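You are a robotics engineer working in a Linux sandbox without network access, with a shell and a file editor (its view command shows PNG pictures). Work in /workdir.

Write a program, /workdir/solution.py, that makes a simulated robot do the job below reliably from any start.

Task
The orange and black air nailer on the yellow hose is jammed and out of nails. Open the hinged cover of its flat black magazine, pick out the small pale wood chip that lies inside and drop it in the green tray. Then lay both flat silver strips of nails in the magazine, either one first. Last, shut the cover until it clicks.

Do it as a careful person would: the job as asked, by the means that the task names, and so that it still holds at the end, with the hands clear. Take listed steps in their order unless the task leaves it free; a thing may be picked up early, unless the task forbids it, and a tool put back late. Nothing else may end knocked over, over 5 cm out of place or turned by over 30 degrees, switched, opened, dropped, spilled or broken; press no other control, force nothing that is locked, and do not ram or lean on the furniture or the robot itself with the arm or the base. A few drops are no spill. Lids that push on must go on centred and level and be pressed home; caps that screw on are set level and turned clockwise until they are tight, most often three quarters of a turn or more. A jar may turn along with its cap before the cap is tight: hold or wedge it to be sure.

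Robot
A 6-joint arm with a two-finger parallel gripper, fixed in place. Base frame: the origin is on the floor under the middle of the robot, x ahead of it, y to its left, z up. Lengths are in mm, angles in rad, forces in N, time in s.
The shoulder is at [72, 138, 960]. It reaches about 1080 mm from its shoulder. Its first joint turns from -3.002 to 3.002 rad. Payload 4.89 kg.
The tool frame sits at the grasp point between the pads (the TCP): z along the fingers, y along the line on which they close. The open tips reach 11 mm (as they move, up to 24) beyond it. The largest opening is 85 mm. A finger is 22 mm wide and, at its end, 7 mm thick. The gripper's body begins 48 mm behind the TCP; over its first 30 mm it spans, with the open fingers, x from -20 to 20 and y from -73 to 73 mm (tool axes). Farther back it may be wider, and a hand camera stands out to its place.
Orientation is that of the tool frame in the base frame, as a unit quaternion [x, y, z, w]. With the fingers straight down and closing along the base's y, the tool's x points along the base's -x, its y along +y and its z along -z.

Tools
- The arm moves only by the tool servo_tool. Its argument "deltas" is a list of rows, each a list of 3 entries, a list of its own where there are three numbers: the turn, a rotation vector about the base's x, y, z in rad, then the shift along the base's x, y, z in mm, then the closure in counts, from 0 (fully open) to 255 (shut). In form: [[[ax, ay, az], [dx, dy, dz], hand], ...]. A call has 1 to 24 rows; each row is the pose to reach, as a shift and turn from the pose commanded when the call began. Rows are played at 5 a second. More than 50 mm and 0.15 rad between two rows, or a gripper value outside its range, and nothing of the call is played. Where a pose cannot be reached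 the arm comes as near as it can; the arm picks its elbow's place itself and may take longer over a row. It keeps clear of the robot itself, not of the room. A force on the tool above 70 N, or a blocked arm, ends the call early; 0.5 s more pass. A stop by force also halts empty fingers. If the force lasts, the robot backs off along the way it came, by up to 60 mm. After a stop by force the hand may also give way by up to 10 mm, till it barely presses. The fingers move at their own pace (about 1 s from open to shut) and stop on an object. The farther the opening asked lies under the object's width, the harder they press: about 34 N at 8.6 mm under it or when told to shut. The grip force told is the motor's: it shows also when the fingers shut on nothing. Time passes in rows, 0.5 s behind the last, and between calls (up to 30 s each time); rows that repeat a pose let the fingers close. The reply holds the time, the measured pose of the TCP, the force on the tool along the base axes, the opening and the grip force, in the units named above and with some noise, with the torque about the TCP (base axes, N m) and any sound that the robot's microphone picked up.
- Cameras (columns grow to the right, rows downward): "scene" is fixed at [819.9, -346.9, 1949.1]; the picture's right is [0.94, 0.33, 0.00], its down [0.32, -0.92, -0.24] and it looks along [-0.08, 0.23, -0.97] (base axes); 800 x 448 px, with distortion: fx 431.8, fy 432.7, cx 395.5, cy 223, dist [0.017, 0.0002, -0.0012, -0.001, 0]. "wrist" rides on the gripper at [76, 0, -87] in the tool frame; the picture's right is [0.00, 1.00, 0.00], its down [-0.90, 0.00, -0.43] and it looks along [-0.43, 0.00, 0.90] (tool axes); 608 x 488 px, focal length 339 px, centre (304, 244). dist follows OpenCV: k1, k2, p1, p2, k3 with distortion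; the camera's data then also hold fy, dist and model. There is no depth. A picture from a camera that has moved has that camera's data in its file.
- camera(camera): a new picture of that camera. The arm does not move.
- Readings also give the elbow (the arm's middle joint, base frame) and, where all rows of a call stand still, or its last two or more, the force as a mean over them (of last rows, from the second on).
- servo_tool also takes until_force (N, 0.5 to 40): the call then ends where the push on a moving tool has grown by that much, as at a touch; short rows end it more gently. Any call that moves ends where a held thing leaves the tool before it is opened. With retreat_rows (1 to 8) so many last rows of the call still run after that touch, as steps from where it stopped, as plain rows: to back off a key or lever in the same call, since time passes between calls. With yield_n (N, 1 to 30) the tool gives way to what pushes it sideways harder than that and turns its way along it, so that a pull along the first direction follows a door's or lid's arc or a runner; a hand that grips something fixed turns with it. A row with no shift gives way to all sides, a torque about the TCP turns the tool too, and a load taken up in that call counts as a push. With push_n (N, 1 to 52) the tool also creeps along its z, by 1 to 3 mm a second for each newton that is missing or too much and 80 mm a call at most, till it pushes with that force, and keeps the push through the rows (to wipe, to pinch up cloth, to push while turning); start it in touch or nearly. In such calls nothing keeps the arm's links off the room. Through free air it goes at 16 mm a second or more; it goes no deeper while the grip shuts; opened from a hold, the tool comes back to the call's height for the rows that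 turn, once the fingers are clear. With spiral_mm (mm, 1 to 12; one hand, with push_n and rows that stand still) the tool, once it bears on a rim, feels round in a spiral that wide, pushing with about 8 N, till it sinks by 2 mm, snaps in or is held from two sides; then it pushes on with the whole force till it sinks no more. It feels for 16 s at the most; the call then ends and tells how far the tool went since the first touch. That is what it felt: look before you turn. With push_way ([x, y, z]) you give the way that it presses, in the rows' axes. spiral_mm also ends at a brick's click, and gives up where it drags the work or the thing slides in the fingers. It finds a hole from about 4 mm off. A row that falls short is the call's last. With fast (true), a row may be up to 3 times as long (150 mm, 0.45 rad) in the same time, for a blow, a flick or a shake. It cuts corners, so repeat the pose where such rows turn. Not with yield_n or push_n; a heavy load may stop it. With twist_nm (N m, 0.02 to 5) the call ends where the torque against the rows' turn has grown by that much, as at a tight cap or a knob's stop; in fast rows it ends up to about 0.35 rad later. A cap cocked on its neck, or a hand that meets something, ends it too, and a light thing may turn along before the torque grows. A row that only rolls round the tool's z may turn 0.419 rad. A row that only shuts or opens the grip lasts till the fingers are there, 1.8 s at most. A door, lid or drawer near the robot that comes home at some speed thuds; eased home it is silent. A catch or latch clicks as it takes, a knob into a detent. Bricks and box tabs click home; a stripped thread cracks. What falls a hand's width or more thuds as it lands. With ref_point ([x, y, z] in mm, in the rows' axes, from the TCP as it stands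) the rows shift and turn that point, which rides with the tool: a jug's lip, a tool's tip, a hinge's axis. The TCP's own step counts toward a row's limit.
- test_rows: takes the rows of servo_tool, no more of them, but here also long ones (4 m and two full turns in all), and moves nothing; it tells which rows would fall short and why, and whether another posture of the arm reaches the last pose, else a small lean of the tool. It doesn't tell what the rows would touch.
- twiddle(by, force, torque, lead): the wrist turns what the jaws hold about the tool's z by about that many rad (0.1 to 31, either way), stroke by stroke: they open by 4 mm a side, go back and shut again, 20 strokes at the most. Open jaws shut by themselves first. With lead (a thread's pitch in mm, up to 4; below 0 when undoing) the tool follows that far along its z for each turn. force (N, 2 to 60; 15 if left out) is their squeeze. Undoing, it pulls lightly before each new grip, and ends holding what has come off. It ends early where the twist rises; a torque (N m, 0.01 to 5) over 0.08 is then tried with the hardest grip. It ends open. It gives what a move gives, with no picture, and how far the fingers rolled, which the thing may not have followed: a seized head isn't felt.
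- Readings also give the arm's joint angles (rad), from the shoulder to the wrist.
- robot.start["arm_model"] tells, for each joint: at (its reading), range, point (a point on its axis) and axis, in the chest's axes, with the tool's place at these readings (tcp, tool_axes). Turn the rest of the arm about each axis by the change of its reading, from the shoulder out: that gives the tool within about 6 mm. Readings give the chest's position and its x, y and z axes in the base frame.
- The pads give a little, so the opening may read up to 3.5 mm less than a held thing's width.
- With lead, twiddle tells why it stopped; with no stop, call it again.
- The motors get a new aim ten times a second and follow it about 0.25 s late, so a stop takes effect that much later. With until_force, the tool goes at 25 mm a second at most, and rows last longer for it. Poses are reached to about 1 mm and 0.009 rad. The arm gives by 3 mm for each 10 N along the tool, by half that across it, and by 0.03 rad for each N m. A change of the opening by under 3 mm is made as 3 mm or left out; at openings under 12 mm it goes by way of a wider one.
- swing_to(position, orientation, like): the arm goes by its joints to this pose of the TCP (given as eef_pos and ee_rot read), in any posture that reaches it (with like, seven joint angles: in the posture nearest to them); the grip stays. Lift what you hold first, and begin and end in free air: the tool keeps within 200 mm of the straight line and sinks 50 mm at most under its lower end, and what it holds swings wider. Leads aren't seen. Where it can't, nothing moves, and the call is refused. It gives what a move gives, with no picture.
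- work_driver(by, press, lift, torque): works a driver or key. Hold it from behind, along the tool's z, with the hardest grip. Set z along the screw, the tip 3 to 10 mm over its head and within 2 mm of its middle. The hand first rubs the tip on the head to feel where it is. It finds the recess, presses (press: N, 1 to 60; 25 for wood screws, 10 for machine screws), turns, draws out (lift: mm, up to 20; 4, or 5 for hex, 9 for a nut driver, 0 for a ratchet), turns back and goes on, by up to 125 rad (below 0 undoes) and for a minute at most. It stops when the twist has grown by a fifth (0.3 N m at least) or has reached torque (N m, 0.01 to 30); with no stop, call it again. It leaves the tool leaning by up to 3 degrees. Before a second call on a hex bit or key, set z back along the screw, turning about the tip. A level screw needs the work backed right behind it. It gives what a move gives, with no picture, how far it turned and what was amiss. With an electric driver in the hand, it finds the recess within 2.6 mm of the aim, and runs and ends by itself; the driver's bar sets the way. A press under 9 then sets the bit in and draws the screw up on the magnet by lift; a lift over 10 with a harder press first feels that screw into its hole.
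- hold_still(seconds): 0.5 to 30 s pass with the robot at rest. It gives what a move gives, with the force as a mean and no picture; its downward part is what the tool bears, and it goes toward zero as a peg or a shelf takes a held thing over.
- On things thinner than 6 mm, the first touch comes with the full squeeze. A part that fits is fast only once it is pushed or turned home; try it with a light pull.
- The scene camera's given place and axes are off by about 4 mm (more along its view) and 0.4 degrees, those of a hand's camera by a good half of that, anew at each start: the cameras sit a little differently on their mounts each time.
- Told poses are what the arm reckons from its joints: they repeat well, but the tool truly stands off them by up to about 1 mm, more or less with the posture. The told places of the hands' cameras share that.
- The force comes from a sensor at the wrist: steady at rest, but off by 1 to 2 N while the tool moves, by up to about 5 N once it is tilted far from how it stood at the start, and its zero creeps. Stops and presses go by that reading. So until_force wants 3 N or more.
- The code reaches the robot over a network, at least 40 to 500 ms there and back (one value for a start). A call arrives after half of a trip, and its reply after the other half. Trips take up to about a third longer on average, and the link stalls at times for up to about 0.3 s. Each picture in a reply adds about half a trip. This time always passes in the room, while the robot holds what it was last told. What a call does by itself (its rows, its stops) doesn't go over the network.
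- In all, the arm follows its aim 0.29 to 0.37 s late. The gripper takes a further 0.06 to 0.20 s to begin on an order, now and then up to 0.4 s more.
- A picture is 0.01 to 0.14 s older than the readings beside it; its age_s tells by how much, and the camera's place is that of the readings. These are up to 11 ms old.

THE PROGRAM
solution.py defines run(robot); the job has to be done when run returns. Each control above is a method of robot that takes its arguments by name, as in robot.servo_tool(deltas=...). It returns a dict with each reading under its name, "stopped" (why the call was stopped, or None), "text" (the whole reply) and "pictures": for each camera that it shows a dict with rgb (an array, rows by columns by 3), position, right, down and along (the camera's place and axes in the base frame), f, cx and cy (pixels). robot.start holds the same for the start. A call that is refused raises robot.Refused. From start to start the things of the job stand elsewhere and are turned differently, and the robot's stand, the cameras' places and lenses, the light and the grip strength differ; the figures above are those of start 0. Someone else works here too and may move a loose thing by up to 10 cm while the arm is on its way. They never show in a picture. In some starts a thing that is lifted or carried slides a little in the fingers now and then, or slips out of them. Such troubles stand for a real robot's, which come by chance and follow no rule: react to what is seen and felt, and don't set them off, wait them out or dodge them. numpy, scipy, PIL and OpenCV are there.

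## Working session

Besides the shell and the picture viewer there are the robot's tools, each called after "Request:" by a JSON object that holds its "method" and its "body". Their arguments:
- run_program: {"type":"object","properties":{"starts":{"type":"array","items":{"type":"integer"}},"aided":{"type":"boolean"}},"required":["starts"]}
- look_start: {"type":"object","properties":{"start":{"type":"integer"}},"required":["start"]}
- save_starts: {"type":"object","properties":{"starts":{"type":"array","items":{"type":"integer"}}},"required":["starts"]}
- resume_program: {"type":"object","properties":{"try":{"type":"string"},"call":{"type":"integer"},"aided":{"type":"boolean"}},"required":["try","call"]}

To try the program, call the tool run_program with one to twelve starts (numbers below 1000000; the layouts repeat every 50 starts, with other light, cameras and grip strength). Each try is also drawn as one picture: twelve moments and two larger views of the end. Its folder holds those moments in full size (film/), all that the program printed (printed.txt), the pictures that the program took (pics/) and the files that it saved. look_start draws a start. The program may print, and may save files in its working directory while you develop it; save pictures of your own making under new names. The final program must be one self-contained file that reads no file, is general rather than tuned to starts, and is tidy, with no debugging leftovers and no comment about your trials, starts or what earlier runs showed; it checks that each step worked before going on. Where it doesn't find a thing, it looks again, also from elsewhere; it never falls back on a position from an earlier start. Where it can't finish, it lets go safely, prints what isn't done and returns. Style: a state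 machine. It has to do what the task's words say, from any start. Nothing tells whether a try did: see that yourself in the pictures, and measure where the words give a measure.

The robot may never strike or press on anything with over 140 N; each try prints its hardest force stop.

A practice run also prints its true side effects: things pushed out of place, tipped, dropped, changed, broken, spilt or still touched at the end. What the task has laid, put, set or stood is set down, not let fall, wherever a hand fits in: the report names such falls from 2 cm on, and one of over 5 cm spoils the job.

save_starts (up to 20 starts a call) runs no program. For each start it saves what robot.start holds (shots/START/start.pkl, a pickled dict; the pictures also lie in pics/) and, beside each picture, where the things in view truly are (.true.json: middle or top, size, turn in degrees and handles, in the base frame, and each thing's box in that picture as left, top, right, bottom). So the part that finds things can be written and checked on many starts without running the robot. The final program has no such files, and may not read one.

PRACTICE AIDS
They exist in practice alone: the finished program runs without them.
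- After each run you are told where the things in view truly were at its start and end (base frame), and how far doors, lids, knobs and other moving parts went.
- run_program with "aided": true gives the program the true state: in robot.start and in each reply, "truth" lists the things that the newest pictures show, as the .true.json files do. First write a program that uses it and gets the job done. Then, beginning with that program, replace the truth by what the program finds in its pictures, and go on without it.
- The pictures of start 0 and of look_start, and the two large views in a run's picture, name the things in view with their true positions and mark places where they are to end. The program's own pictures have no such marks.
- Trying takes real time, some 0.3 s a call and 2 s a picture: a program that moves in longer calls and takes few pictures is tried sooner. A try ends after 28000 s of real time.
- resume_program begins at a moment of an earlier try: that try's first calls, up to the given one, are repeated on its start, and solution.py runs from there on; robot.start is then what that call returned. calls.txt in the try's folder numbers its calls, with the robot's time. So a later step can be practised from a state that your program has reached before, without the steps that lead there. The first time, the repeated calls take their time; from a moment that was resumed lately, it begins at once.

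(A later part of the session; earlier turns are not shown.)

```bash
cd /workdir; ls; ls src dev runs; cat mk.sh; cat src/a_head.py src/b_view.py
```

```text
dev
lg.sh
mk.sh
pics
runs
shots
solution.py
src
start0
summ.py
v
dev:
cal.py
cal2.py
col.py
core.py
data.py
evalcal.py
geo.py
hook.py
kin.py
lib.py
mont.py
mounts.pkl
t1.py
t10.py
t2.py
t3.py
t4.py
t5.py
t6.py
t7.py
t8.py
t9.py
test12.py
test_start.py

runs:
003_start0
004_start0
005_start0
006_start2
006_start3
006_start7
007_start2
008_start2
009_start2
010_start12
010_start3
010_start7
011_start7
012_start12
013_start12
014_start53
015_start52
015_start56
015_start57
015_start64
015_start67
015_start79

src:
a_head.py
b_view.py
c_find.py
d_arm.py
e_job.py
#!/bin/bash
cd /workdir; cat src/[a-e]_*.py > solution.py; [ "$1" = final ] || cat dev/hook.py >> solution.py; python -c "import solution" && wc -l solution.py
import heapq
import itertools
from collections import Counter, namedtuple

import cv2
import numpy as np
from scipy import ndimage
from scipy.spatial import ConvexHull
from scipy.spatial.transform import Rotation

CAMERA_PLACE = np.array([76.0, 0.0, -87.0])
CAMERA_AXES = np.array([[0.0, 1.0, 0.0], [-0.9026, 0.0, -0.4305], [-0.4305, 0.0, 0.9026]])


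# The nailer, in its own axes: the origin is the middle of the magazine's floor, x runs
# from the nose to the rear, y from the hinge to the tab, z up.
HINGE = np.array([0.0, -32.0, 18.0])
FLOOR_HEIGHT = 20.0
CHANNEL = (160.0, 54.0)
FULLY_OPEN = 95.0

STRIP = (105.0, 32.0, 1.5)
CHIP = (20.0, 8.0, 3.0)
TRAY = (200.0, 140.0, 35.0)
USUAL_BENCH_HEIGHT = 880.0

EDGE_INSET = 15.0       # how far inside the bench's edge a strip's middle is left
GRIP_OFFSET = 34.0      # from a strip's middle to where it is gripped
LAY_ROLL = -24.0        # the lean of the hand that clears the open cover
LAY_SHIFT = -4.5        # off the channel's middle, so that the leaning fingers clear its wall


# The arm's links.
ARM_OFFSET, WRIST_LINK, WRIST_TO_TCP, LONGEST_STRETCH = 134.0, 100.0, 242.0, 806.0


# ---------------------------------------------------------------- geometry

def turn(axis, degrees):
    return Rotation.from_euler(axis, degrees, degrees=True)


def heading(degrees):
    """The level unit vector at this angle from the base's x."""
    return turn('z', degrees).apply([1.0, 0.0, 0.0])


def wrap(degrees, period=360.0):
    return (degrees + period / 2) % period - period / 2


def box(xs, ys, zs):
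    return np.array(list(itertools.product(xs, ys, zs)), float)


def tip_reach(opening):
    """How far the fingertips stand beyond the TCP at this opening."""
    return float(np.interp(opening, [0, 15, 32, 40, 56, 70, 85],
                           [24.3, 24.4, 23.7, 22.7, 20.1, 16.5, 11.3]))


def finger_solids(opening):
    """Convex pieces that enclose the fingers and their links, in tool axes."""
    tip, gap = tip_reach(opening), opening / 2
    pieces = [box((-14, 14), (-40, 40), (-60, -47))]
    for side in (-1, 1):
        pad = box((-11, 11), (gap, gap + 12), (tip - 40, tip))
        joint = box((-13, 13), (gap, gap + 28), (tip - 50, tip - 34))
        knuckle = box((-14, 14), (min(gap, 10), 66), (-60, -55))
        pieces += [pad * [1, side, 1], np.vstack([joint, knuckle]) * [1, side, 1]]
    return pieces


# ---------------------------------------------------------------- pictures

def warmth(rgb):
    """About 0 for black, grey and silver, about 1 for brown, tan and orange."""
    return np.log((rgb[..., 0] + 4.0) / (rgb[..., 2] + 4.0)) / 0.6


def redness(rgb):
    """About 1 for orange, 0 for grey, brown and tan, below -1 for green."""
    return np.log(rgb + 4.0) @ np.array([1.0, -1.55, 0.55], np.float32) / 0.25


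def lightness(rgb):
    return np.log(rgb.mean(-1) + 4.0)


def sample(image, pixels):
    """The image's values at these (column, row) places, interpolated."""
    grid = pixels.reshape(len(pixels), -1, 2).astype(np.float32)
    values = cv2.remap(image, grid, None, cv2.INTER_LINEAR, borderMode=cv2.BORDER_CONSTANT)
    return values.reshape(pixels.shape[:-1] + image.shape[2:])


class Grid:
    """A square raster on a level plane; rows run along y and columns along x."""

    def __init__(self, centre, half, cell, yaw=0.0):
        self.centre, self.cell, self.yaw = np.array(centre, float), cell, yaw
        self.middle = int(round(half / cell))
        ticks = np.arange(-self.middle, self.middle + 1) * float(cell)
        self.x, self.y = np.meshgrid(ticks, ticks)
        self.points = (self.centre + self.x[..., None] * heading(yaw)
                       + self.y[..., None] * heading(yaw + 90))


class View:
    """One picture with its camera.

    `mount` corrects the told camera: a shift (mm) and a turn (degrees) in its own axes.
    `gains` is the white balance. With `opening`, the fingers are masked out.
    """

    def __init__(self, picture, mount=np.zeros(6), gains=1.0, opening=None):
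        self.picture, self.mount = picture, mount
        self.rgb = (picture['rgb'] * gains).astype(np.float32)
        self.told_axes = np.array([picture[k] for k in ('right', 'down', 'along')], float)
        self.clear = np.zeros(self.rgb.shape[:2], np.float32)
        self.clear[3:-3, 3:-3] = 1.0
        for piece in finger_solids(opening) if opening is not None else []:
            outline = cv2.convexHull(self.project(self.from_tool(piece), np.zeros(6)).round().astype(np.int32))
            cv2.fillConvexPoly(self.clear, outline, 0.0)
            cv2.polylines(self.clear, [outline], True, 0.0, 15)

    def camera(self, mount=None):
        mount = self.mount if mount is None else mount
        axes = Rotation.from_rotvec(np.radians(mount[3:])).as_matrix() @ self.told_axes
        return self.picture['position'] + mount[:3] @ self.told_axes, axes

    def from_tool(self, points):
        """Base coordinates of points given in the axes of the tool that bears the camera."""
        return self.picture['position'] + (points - CAMERA_PLACE) @ CAMERA_AXES.T @ self.told_axes

    def project(self, points, mount=None):
        position, axes = self.camera(mount)
        local = (points - position) @ axes.T
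        flat = local[..., :2] / np.maximum(local[..., 2:], 1.0)
        radial = self.picture.get('dist', [0.0])[0]
        flat = flat * (1 + radial * np.minimum((flat ** 2).sum(-1, keepdims=True), 2.0))
        focal = self.picture['f']
        return flat * [focal, self.picture.get('fy', focal)] + [self.picture['cx'], self.picture['cy']]

    def top(self, grid):
        """The picture laid on the grid's plane: colours, and where they are valid."""
        pixels = self.project(grid.points)
        span = np.linalg.norm(self.picture['position'] - grid.centre)
        blur = max(0.6, 0.4 * grid.cell * self.picture['f'] / span)
        return sample(cv2.GaussianBlur(self.rgb, (0, 0), blur), pixels), sample(self.clear, pixels) > 0.99


def match(grid, layers, yaws):
    """Slide and turn patterns over evidence maps.

    `layers` holds pairs of a map on the grid and a pattern. A pattern is a list of
    (weight, function of x and y that tells the cells of a region); each region adds its
    mean evidence, times its weight. Returns the best score and yaw for each cell.
    """
    best = np.full(grid.x.shape, -np.inf, np.float32)
    best_yaw = np.zeros(grid.x.shape)
    for yaw in yaws:
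        score = 0.0
        for evidence, half, pattern in layers:
            patch = Grid(np.zeros(3), half, grid.cell, -yaw).points
            kernel = 0.0
            for weight, region in pattern:
                cells = region(patch[..., 0], patch[..., 1])
                kernel = kernel + weight * cells / cells.sum()
            score = score + cv2.filter2D(evidence.astype(np.float32), -1, kernel.astype(np.float32),
                                         borderType=cv2.BORDER_CONSTANT)
        best_yaw[score > best] = yaw + grid.yaw
        best = np.maximum(best, score)
    return best, best_yaw


def rectangle(x0, x1, y0, y1):
    return lambda x, y: (x >= x0) & (x <= x1) & (y >= y0) & (y <= y1)


def border(length, width, gap, depth):
    """The band round a centred rectangle."""
    def region(x, y):
        outside = np.maximum(abs(x) - length / 2, abs(y) - width / 2)
        return (outside >= gap) & (outside <= gap + depth)
    return region


def peak(score):
    return np.unravel_index(np.argmax(score), score.shape)


# ---------------------------------------------------------------- outline fitting

def hidden(eye, points, solid):
    """Which of the points lie behind or inside this convex solid, seen from the eye."""
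    faces = ConvexHull(solid).equations
    slope = (points - eye) @ faces[:, :3].T
    crossing = -(faces[:, :3] @ eye + faces[:, 3]) / np.where(slope == 0, 1e-9, slope)
    enter = np.where(slope < 0, crossing, -np.inf).max(1)
    leave = np.where(slope >= 0, crossing, np.inf).min(1)
    return (enter < leave) & (enter < 1.0)


def outline_samples(view, solids, mount):
    """Evenly spaced places on the solids' visible outlines.

    Returns, for each place, its weights over all vertices, the outward normal in the
    picture and the number of its solid.
    """
    vertices = np.vstack(solids)
    pixels = view.project(vertices, mount)
    weights, normals, owners, first = [], [], [], 0
    for number, solid in enumerate(solids):
        ring = first + ConvexHull(pixels[first:first + len(solid)]).vertices
        first += len(solid)
        for a, b in zip(ring, np.roll(ring, -1)):
            side = pixels[b] - pixels[a]
            length = np.linalg.norm(side)
            count = int(min(length / 5, 60))
            for share in (np.arange(count) + 0.5) / max(count, 1):
                row = np.zeros(len(vertices))
                row[a], row[b] = 1 - share, share
                weights.append(row)
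                normals.append([side[1] / length, -side[0] / length])
                owners.append(number)
    weights = np.reshape(weights, (-1, len(vertices)))
    normals, owners = np.reshape(normals, (-1, 2)), np.array(owners, int)
    points = weights @ vertices
    keep = sample(view.clear, view.project(points, mount)) > 0.99 if len(points) else owners > 0
    for number, solid in enumerate(solids):
        keep &= (owners == number) | ~hidden(view.camera(mount)[0], points, solid)
    return weights[keep], normals[keep], owners[keep]


def find_edges(view, pixels, normals, orange, reach):
    """Along each normal, the offset of the edge where orange (or else grey) ends; nan if none."""
    steps = np.arange(-reach - 3.0, reach + 3.1, 0.5)
    tangents = normals[:, ::-1] * [-1, 1]
    line = pixels[:, None] + steps[:, None] * normals[:, None]
    profile = np.mean([sample(view.rgb, line + shift * tangents[:, None]) for shift in (-2, -1, 0, 1, 2)], 0)
    inner, outer = profile[:, 1:-11], profile[:, 11:-1]
    warmer, lighter = warmth(outer) - warmth(inner), lightness(outer) - lightness(inner)
    grey_ends = (warmth(inner) < 0.75) & ((warmer > 0.3) | ((lighter > 0.3) & (warmer > -0.25)))
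    orange_ends = redness(inner) - redness(outer) > 0.3
    change = np.linalg.norm(profile[:, 8:-4] - profile[:, 4:-8], axis=-1)
    crest = (change[:, 1:-1] >= change[:, :-2]) & (change[:, 1:-1] > change[:, 2:])
    fits = np.where(orange[:, None], orange_ends, grey_ends) & (sample(view.clear, line)[:, 6:-6] > 0.99)
    offsets = steps[7:-7]
    strength = change[:, 1:-1] * (crest & fits[:, 1:-1]) * np.exp(-0.5 * (offsets / reach) ** 2)
    rows, best = np.arange(len(pixels)), strength.argmax(1)
    before, at, after = (change[rows, best + k] for k in range(3))
    offset = offsets[best] + 0.25 * (after - before) / np.maximum(2 * at - before - after, 1e-3)
    return np.where(strength[rows, best] > 4.0, offset, np.nan)


def fit_outlines(views, model, orange, guess, spread, mount_spread=np.zeros(6), reaches=(14, 8, 4, 3)):
    """Fit `model` (parameters -> convex solids) to the edges in the views.

    `spread` is how far each parameter may be expected to be off (0 holds it), and
    `mount_spread` the same for the camera's mount. Returns the parameters, the mount and
    the share of the outline that lies on an edge.
    """
    start = np.concatenate([guess, views[0].mount])
    spread = np.concatenate([spread, mount_spread])
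    free, state, support = spread > 0, start.copy(), 0.0
    for reach in reaches:
        solids, seen, sought = model(state[:-6]), [], 0
        for view in views:
            weights, normals, owners = outline_samples(view, solids, state[-6:])
            if len(owners):
                pixels = view.project(weights @ np.vstack(solids), state[-6:])
                offsets = find_edges(view, pixels, normals, np.array(orange)[owners], reach)
                found = np.isfinite(offsets)
                seen.append((view, weights[found], normals[found], ((pixels * normals).sum(1) + offsets)[found]))
                sought += len(owners)
        if sum(len(entry[3]) for entry in seen) < 8:
            return state[:-6], state[-6:], 0.0

        def misses(trial):
            vertices = np.vstack(model(trial[:-6]))
            return np.concatenate([(view.project(weights @ vertices, trial[-6:]) * normals).sum(1) - goal
                                   for view, weights, normals, goal in seen])

        for _ in range(4):
            miss = misses(state)
            slopes = np.array([(misses(state + 0.01 * unit) - miss) / 0.01 for unit in np.eye(len(state))[free]])
            weighted = slopes / (1 + (miss / (reach / 4)) ** 2)
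            prior = spread[free] ** -2.0
            state[free] -= np.linalg.solve(weighted @ slopes.T + np.diag(prior),
                                           weighted @ miss + prior * (state - start)[free])
        support = np.sum(abs(misses(state)) < 1.5) / sought
    return state[:-6], state[-6:], support
```

```bash
cd /workdir; cat src/c_find.py
```

```text
# ---------------------------------------------------------------- finding things

Thing = namedtuple('Thing', 'centre yaw')
Edge = namedtuple('Edge', 'point yaw')      # yaw: the direction that leads onto the bench


class Nailer(namedtuple('Nailer', 'x y z yaw cover')):
    """Where the nailer lies, and the angle of its cover."""

    COVER = box((-67.7, 88.9), (-31.9, 31.9), (15.2, 18.6))
    TAB = box((-10.2, 29.3), (23.9, 32.2), (18.1, 35.2))
    NOSE = box((-107.0, -92.3), (-22.0, 49.6), (3.5, 17.9))
    MAGAZINE = box((-87.3, 88.7), (-32.4, 32.4), (-19.0, 13.9))
    BARREL = np.array([[-100.0 + 28.0 * np.cos(a), y, 10.0 + 28.0 * np.sin(a)]
                       for y in (-144.8, -17.5) for a in np.arange(20) * np.pi / 10])
    ORANGE = (False, True, False, False, True)
    FOOTPRINT = ((-130, -69, -170, -18), (-108, -90, -20, 50), (-90, 115, -122, 33))

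    @property
    def bench(self):
        return self.z - FLOOR_HEIGHT

    def at(self, points):
        return turn('z', self.yaw).apply(points) + self[:3]

    def local(self, points):
        return (np.asarray(points) - self[:3]) @ turn('z', self.yaw).as_matrix()

    def on_cover(self, points, angle):
        """Where points that ride on the shut cover are once it has turned by this angle."""
        return self.at(HINGE + turn('x', angle).apply(points - HINGE))

    def solids(self):
        return [self.on_cover(self.COVER, self.cover), self.on_cover(self.TAB, self.cover),
                self.at(self.NOSE), self.at(self.MAGAZINE), self.at(self.BARREL)]

    def covers(self, points, margin=0.0):
        x, y, _ = np.moveaxis(self.local(points), -1, 0)
        return np.any([rectangle(x0 - margin, x1 + margin, y0 - margin, y1 + margin)(x, y)
                       for x0, x1, y0, y1 in self.FOOTPRINT], axis=0)

    def in_channel(self, points, margin=0.0):
        return np.all(abs(self.local(points)[..., :2]) < np.array(CHANNEL) / 2 + margin, axis=-1)


def levelled(evidence, valid):
    """The evidence less its median, and nothing where the picture doesn't reach."""
    return np.where(valid, evidence - np.median(evidence[valid]), 0.0) if valid.any() else 0.0 * evidence


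def spot_nailer(view, centre, half, yaws=range(0, 360, 8)):
    """The nailer's rough place from its orange barrel and grey parts, or None."""
    grid = Grid(np.add(centre, [0, 0, 18]), half, 4.0)
    rgb, valid = view.top(grid)
    barrel = rectangle(-123, -75, -142, -24)
    magazine, handle = rectangle(-60, 84, -27, 27), rectangle(-60, 65, -112, -88)

    def bare(x, y):
        return (rectangle(-160, -137, -150, 40)(x, y) | rectangle(-80, 120, 44, 70)(x, y)
                | rectangle(100, 120, -60, 44)(x, y))

    red = np.clip(levelled(redness(rgb), valid), 0.0, 1.0)
    grey = np.clip(-levelled(warmth(rgb), valid), 0.0, 1.0)
    score, yaw = match(grid, [(red, 200, [(1.0, barrel), (-0.7, bare), (-0.4, magazine), (-0.4, handle)]),
                              (grey, 200, [(0.4, magazine), (0.2, handle), (-0.4, bare), (-0.2, barrel)])], yaws)
    best = peak(score)
    if score[best] < 0.45:
        return None
    return Nailer(*grid.points[best][:2], centre[2], wrap(yaw[best]), 0.0)


def guess_cover_angle(view, nailer):
    """The cover's angle at which its tab falls on the most orange."""
    angles = np.arange(0.0, FULLY_OPEN + 1, 5.0)
    inside = box((-5, 3, 10, 17, 25), (25, 30), (23, 28, 33))
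    pixels = view.project(np.array([nailer.on_cover(inside, angle) for angle in angles]))
    orange = (np.clip(redness(sample(view.rgb, pixels)), 0, 1) * sample(view.clear, pixels)).mean(1)
    return angles[orange.argmax()] if orange.max() > 0.4 else nailer.cover


def fit_nailer(views, guess, height_spread=0.0, mount_spread=np.zeros(6)):
    pose, mount, support = fit_outlines(views, lambda p: Nailer(*p).solids(), Nailer.ORANGE, guess,
                                        [10, 10, height_spread, 4, 10], mount_spread)
    return Nailer(*pose), mount, support


def track_nailer(view, last, height_spread=0.0):
    """The nailer's exact pose in this view, even if it was shifted since; None if not seen."""
    guesses = [last]
    spotted = spot_nailer(view, last[:3], 320, last.yaw + np.arange(-48, 49, 6))
    if spotted:
        guesses.append(spotted._replace(cover=last.cover))
    guesses += [guess._replace(cover=guess_cover_angle(view, guess)) for guess in guesses]
    nailer, _, support = max((fit_nailer([view], guess, height_spread) for guess in set(guesses)),
                             key=lambda fit: fit[2])
    return nailer if support > 0.45 else None


def white_balance(views, nailer):
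    """Gains that make the cover's top a neutral grey."""
    top = nailer.on_cover(box(np.arange(-40, 80, 4), np.arange(-24, 10, 4), (20,)), nailer.cover)
    grey = np.median(np.vstack([sample(view.picture['rgb'].astype(np.float32), view.project(top))
                                for view in views]), axis=0) + 2.0
    return grey.mean() / grey


def slab(size):
    return rectangle(-size[0] / 2, size[0] / 2, -size[1] / 2, size[1] / 2)


def find_tray(view, centre, half):
    """The green tray, with its centre on the bench, or None."""
    grid = Grid(np.add(centre, [0, 0, 0.7 * TRAY[2]]), half, 4.0)
    rgb, valid = view.top(grid)
    green = np.where(valid, np.clip(-2.5 * redness(rgb) - 2.0, -1, 1), 0.0)
    green = np.where(warmth(rgb) < -0.8, -1.0, green)
    score, yaw = match(grid, [(green, 150, [(1.0, slab(TRAY)), (-0.4, border(*TRAY[:2], 8, 24))])],
                       range(0, 180, 10))
    best = peak(score * ndimage.binary_dilation(green > 0.5, iterations=10))
    inside = Grid(grid.points[best], TRAY[1] / 2, 4.0, yaw[best])
    rgb, valid = view.top(inside)
    if score[best] < 0.3 or np.mean(valid & (redness(rgb) < -0.8)) < 0.2:
        return None
    return Thing(np.append(grid.points[best][:2], centre[2]), yaw[best])


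def tray_holds(tray, points):
    offset = (points - tray.centre) @ turn('z', tray.yaw).as_matrix()
    return slab(np.subtract(TRAY, 14))(offset[..., 0], offset[..., 1])


def find_chip(view, centre, half, allowed):
    """The pale chip lying at the height of `centre` where allowed(points) holds, or None."""
    grid = Grid(np.add(centre, [0, 0, CHIP[2]]), half, 1.0)
    rgb, valid = view.top(grid)
    valid &= allowed(grid.points)
    if not valid.any():
        return None
    pattern = [(1.0, slab(np.subtract(CHIP, 1.5))), (-1.0, border(*CHIP[:2], 2.5, 3))]
    tan = (warmth(rgb) > 0.3) & (abs(redness(rgb)) < 0.6) & (warmth(rgb) < 1.5)
    evidence = levelled(np.minimum(warmth(rgb), 0.8) + lightness(rgb), valid)
    score, yaw = match(grid, [(np.clip(np.where(tan, evidence, np.minimum(evidence, 0)), 0, 0.5), 20, pattern)],
                       range(0, 180, 6))
    best = peak(score * valid)
    return Thing(grid.points[best] - [0, 0, CHIP[2]], yaw[best]) if score[best] > 0.17 else None


def strip_solid(x, y, z, yaw):
    length, width, thickness = STRIP
    return turn('z', yaw).apply(box((-length / 2, length / 2), (-width / 2, width / 2), (0, thickness))) + [x, y, z]


def fit_strip(view, guess):
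    pose, _, support = fit_outlines([view], lambda p: [strip_solid(*p)], [False],
                                    [*guess.centre, guess.yaw], [8, 8, 0, 6], reaches=(10, 5, 3))
    return Thing(pose[:3], wrap(pose[3], 180)) if support > 0.55 else None


def find_strips(view, centre, half, allowed):
    """The nail strips that lie at the height of `centre` where allowed(points) holds."""
    grid = Grid(np.add(centre, [0, 0, STRIP[2]]), half, 2.5)
    rgb, valid = view.top(grid)
    permitted = valid & allowed(grid.points)
    if not permitted.any():
        return []
    lighter = lightness(rgb) - np.median(lightness(rgb)[permitted])
    silver = (np.clip((0.7 - abs(warmth(rgb))) / 0.35, 0, 1) * (redness(rgb) > -0.7)
              * np.clip((lighter + 0.35) / 0.3, 0, 1) * valid)
    pattern = [(1.0, slab(np.subtract(STRIP, 4))), (-0.8, border(*STRIP[:2], 4, 8))]
    score, yaw = match(grid, [(silver, 75, pattern)], range(0, 180, 5))
    score *= permitted
    strips = []
    for _ in range(4):
        best = peak(score)
        if score[best] < 0.35:
            break
        strip = fit_strip(view, Thing(grid.points[best] - [0, 0, STRIP[2]], yaw[best]))
        if strip and all(np.linalg.norm(strip.centre - other.centre) > 12 for other in strips):
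            strips.append(strip)
        offset = (grid.points - grid.points[best]) @ turn('z', yaw[best]).as_matrix()
        score[slab((1.5 * STRIP[0], 1.4 * STRIP[1]))(offset[..., 0], offset[..., 1])] = 0.0
    return strips


def find_bench_edge(view, inside):
    """The first long straight step in colour on the way from `inside` toward the robot, or None."""
    grid = Grid(inside, 260, 1.0)
    rgb, valid = view.top(grid)
    colour = np.log(rgb + 4.0)
    step = np.linalg.norm(np.roll(colour, 2, axis=1) - np.roll(colour, -2, axis=1), axis=-1)
    step[~ndimage.minimum_filter(valid, 7)] = np.nan
    rows = np.arange(0, len(step), 4)
    columns = np.arange(grid.middle)
    slants = np.arange(-15.0, 15.1, 0.25)
    strength = np.zeros((len(slants), len(columns)))
    for number, slant in enumerate(slants):
        shift = np.round(-np.tan(np.radians(slant)) * (rows - grid.middle)).astype(int)
        lines = step[rows[:, None], np.clip(columns + shift[:, None], 0, None)]
        seen = np.isfinite(lines).sum(0)
        ranked = np.sort(lines, axis=0)
        strength[number] = np.where(seen > 45, ranked[(0.35 * seen).astype(int), columns], 0.0)
    strong = np.flatnonzero(strength.max(0) > max(0.1, 0.3 * strength.max()))
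    if not len(strong):
        return None
    strength[:, :max(strong[-1] - 6, 0)] = 0.0
    number, column = peak(strength)
    return Edge(grid.points[grid.middle, column], slants[number])


def inset(edge, points):
    """How far the points lie inside the bench's edge."""
    return (points - edge.point) @ heading(edge.yaw)


# ---------------------------------------------------------------- sliding a strip

def strip_covers(strip, points, margin):
    offset = (points - strip.centre) @ turn('z', strip.yaw).as_matrix()
    return slab(np.add(STRIP, 2 * margin))(offset[..., 0], offset[..., 1])


def plan_slide(view, strip, others, nailer, edge):
    """A way to slide the strip to the bench's edge, end first, clear of all else.

    Returns its cost and its poses, as (centre, angle from square to the edge).
    """
    grid = Grid(strip.centre, max(300.0, inset(edge, strip.centre) + 20), 5.0, edge.yaw)
    rgb, valid = view.top(grid)
    depth = inset(edge, grid.points)
    top = valid & (depth > 8)
    strange = ((abs(levelled(warmth(rgb), top)) > 0.55) | (abs(levelled(redness(rgb), top)) > 0.6)
               | (levelled(lightness(rgb), top) > 0.6))
    blocked = ndimage.binary_opening(strange & top & ~strip_covers(strip, grid.points, 6), np.ones((2, 2)))
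    blocked |= nailer.covers(grid.points)
    for other in others:
        blocked |= strip_covers(other, grid.points, 0)

    slant = wrap(strip.yaw - edge.yaw, 180)
    first = max(1, int(np.ceil(abs(slant) / 10)))
    angles = np.linspace(0.0, slant, first + 1)
    costs = []
    for angle in angles:
        patch = Grid(np.zeros(3), 65, grid.cell, -angle).points
        shape = slab(np.add(STRIP, 6))(patch[..., 0], patch[..., 1]).astype(np.uint8)
        touching = cv2.dilate(blocked.astype(np.uint8), shape)
        room = grid.cell * (ndimage.distance_transform_edt(1 - touching) - ndimage.distance_transform_edt(touching))
        costs.append(1.0 + (np.maximum(20.0 - room, 0) / 7) ** 2 + 2.0 * ~valid + (depth < 28) * abs(angle) / 10)

    moves = [(0, dr, dc) for dr in (-1, 0, 1) for dc in (-1, 0, 1) if dr or dc] + [(-1, 0, 0), (1, 0, 0)]
    start = (first, grid.middle, grid.middle)
    queue, before = [(0.0, 0.0, start, None)], {}
    while queue:
        _, cost, node, parent = heapq.heappop(queue)
        if node in before:
            continue
        before[node] = parent
        if node[0] == 0 and abs(depth[node[1:]] - EDGE_INSET) <= grid.cell / 2:
            break
        for move in moves:
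            level, row, column = after = tuple(a + b for a, b in zip(node, move))
            if not (0 <= level <= first and 0 <= min(row, column) and max(row, column) < len(depth)):
                continue
            if after not in before and depth[row, column] >= min(EDGE_INSET - grid.cell, depth[start[1:]]):
                total = cost + costs[level][row, column] * max(np.hypot(*move[1:]), 1.0)
                heapq.heappush(queue, (total + level + depth[row, column] / grid.cell, total, after, node))
    way = []
    while node:
        way.insert(0, (grid.points[node[1:]], angles[node[0]]))
        node = before[node]
    end = way[-1][0]
    return cost, way + [(end + (EDGE_INSET - inset(edge, end)) * heading(edge.yaw), 0.0)]
```

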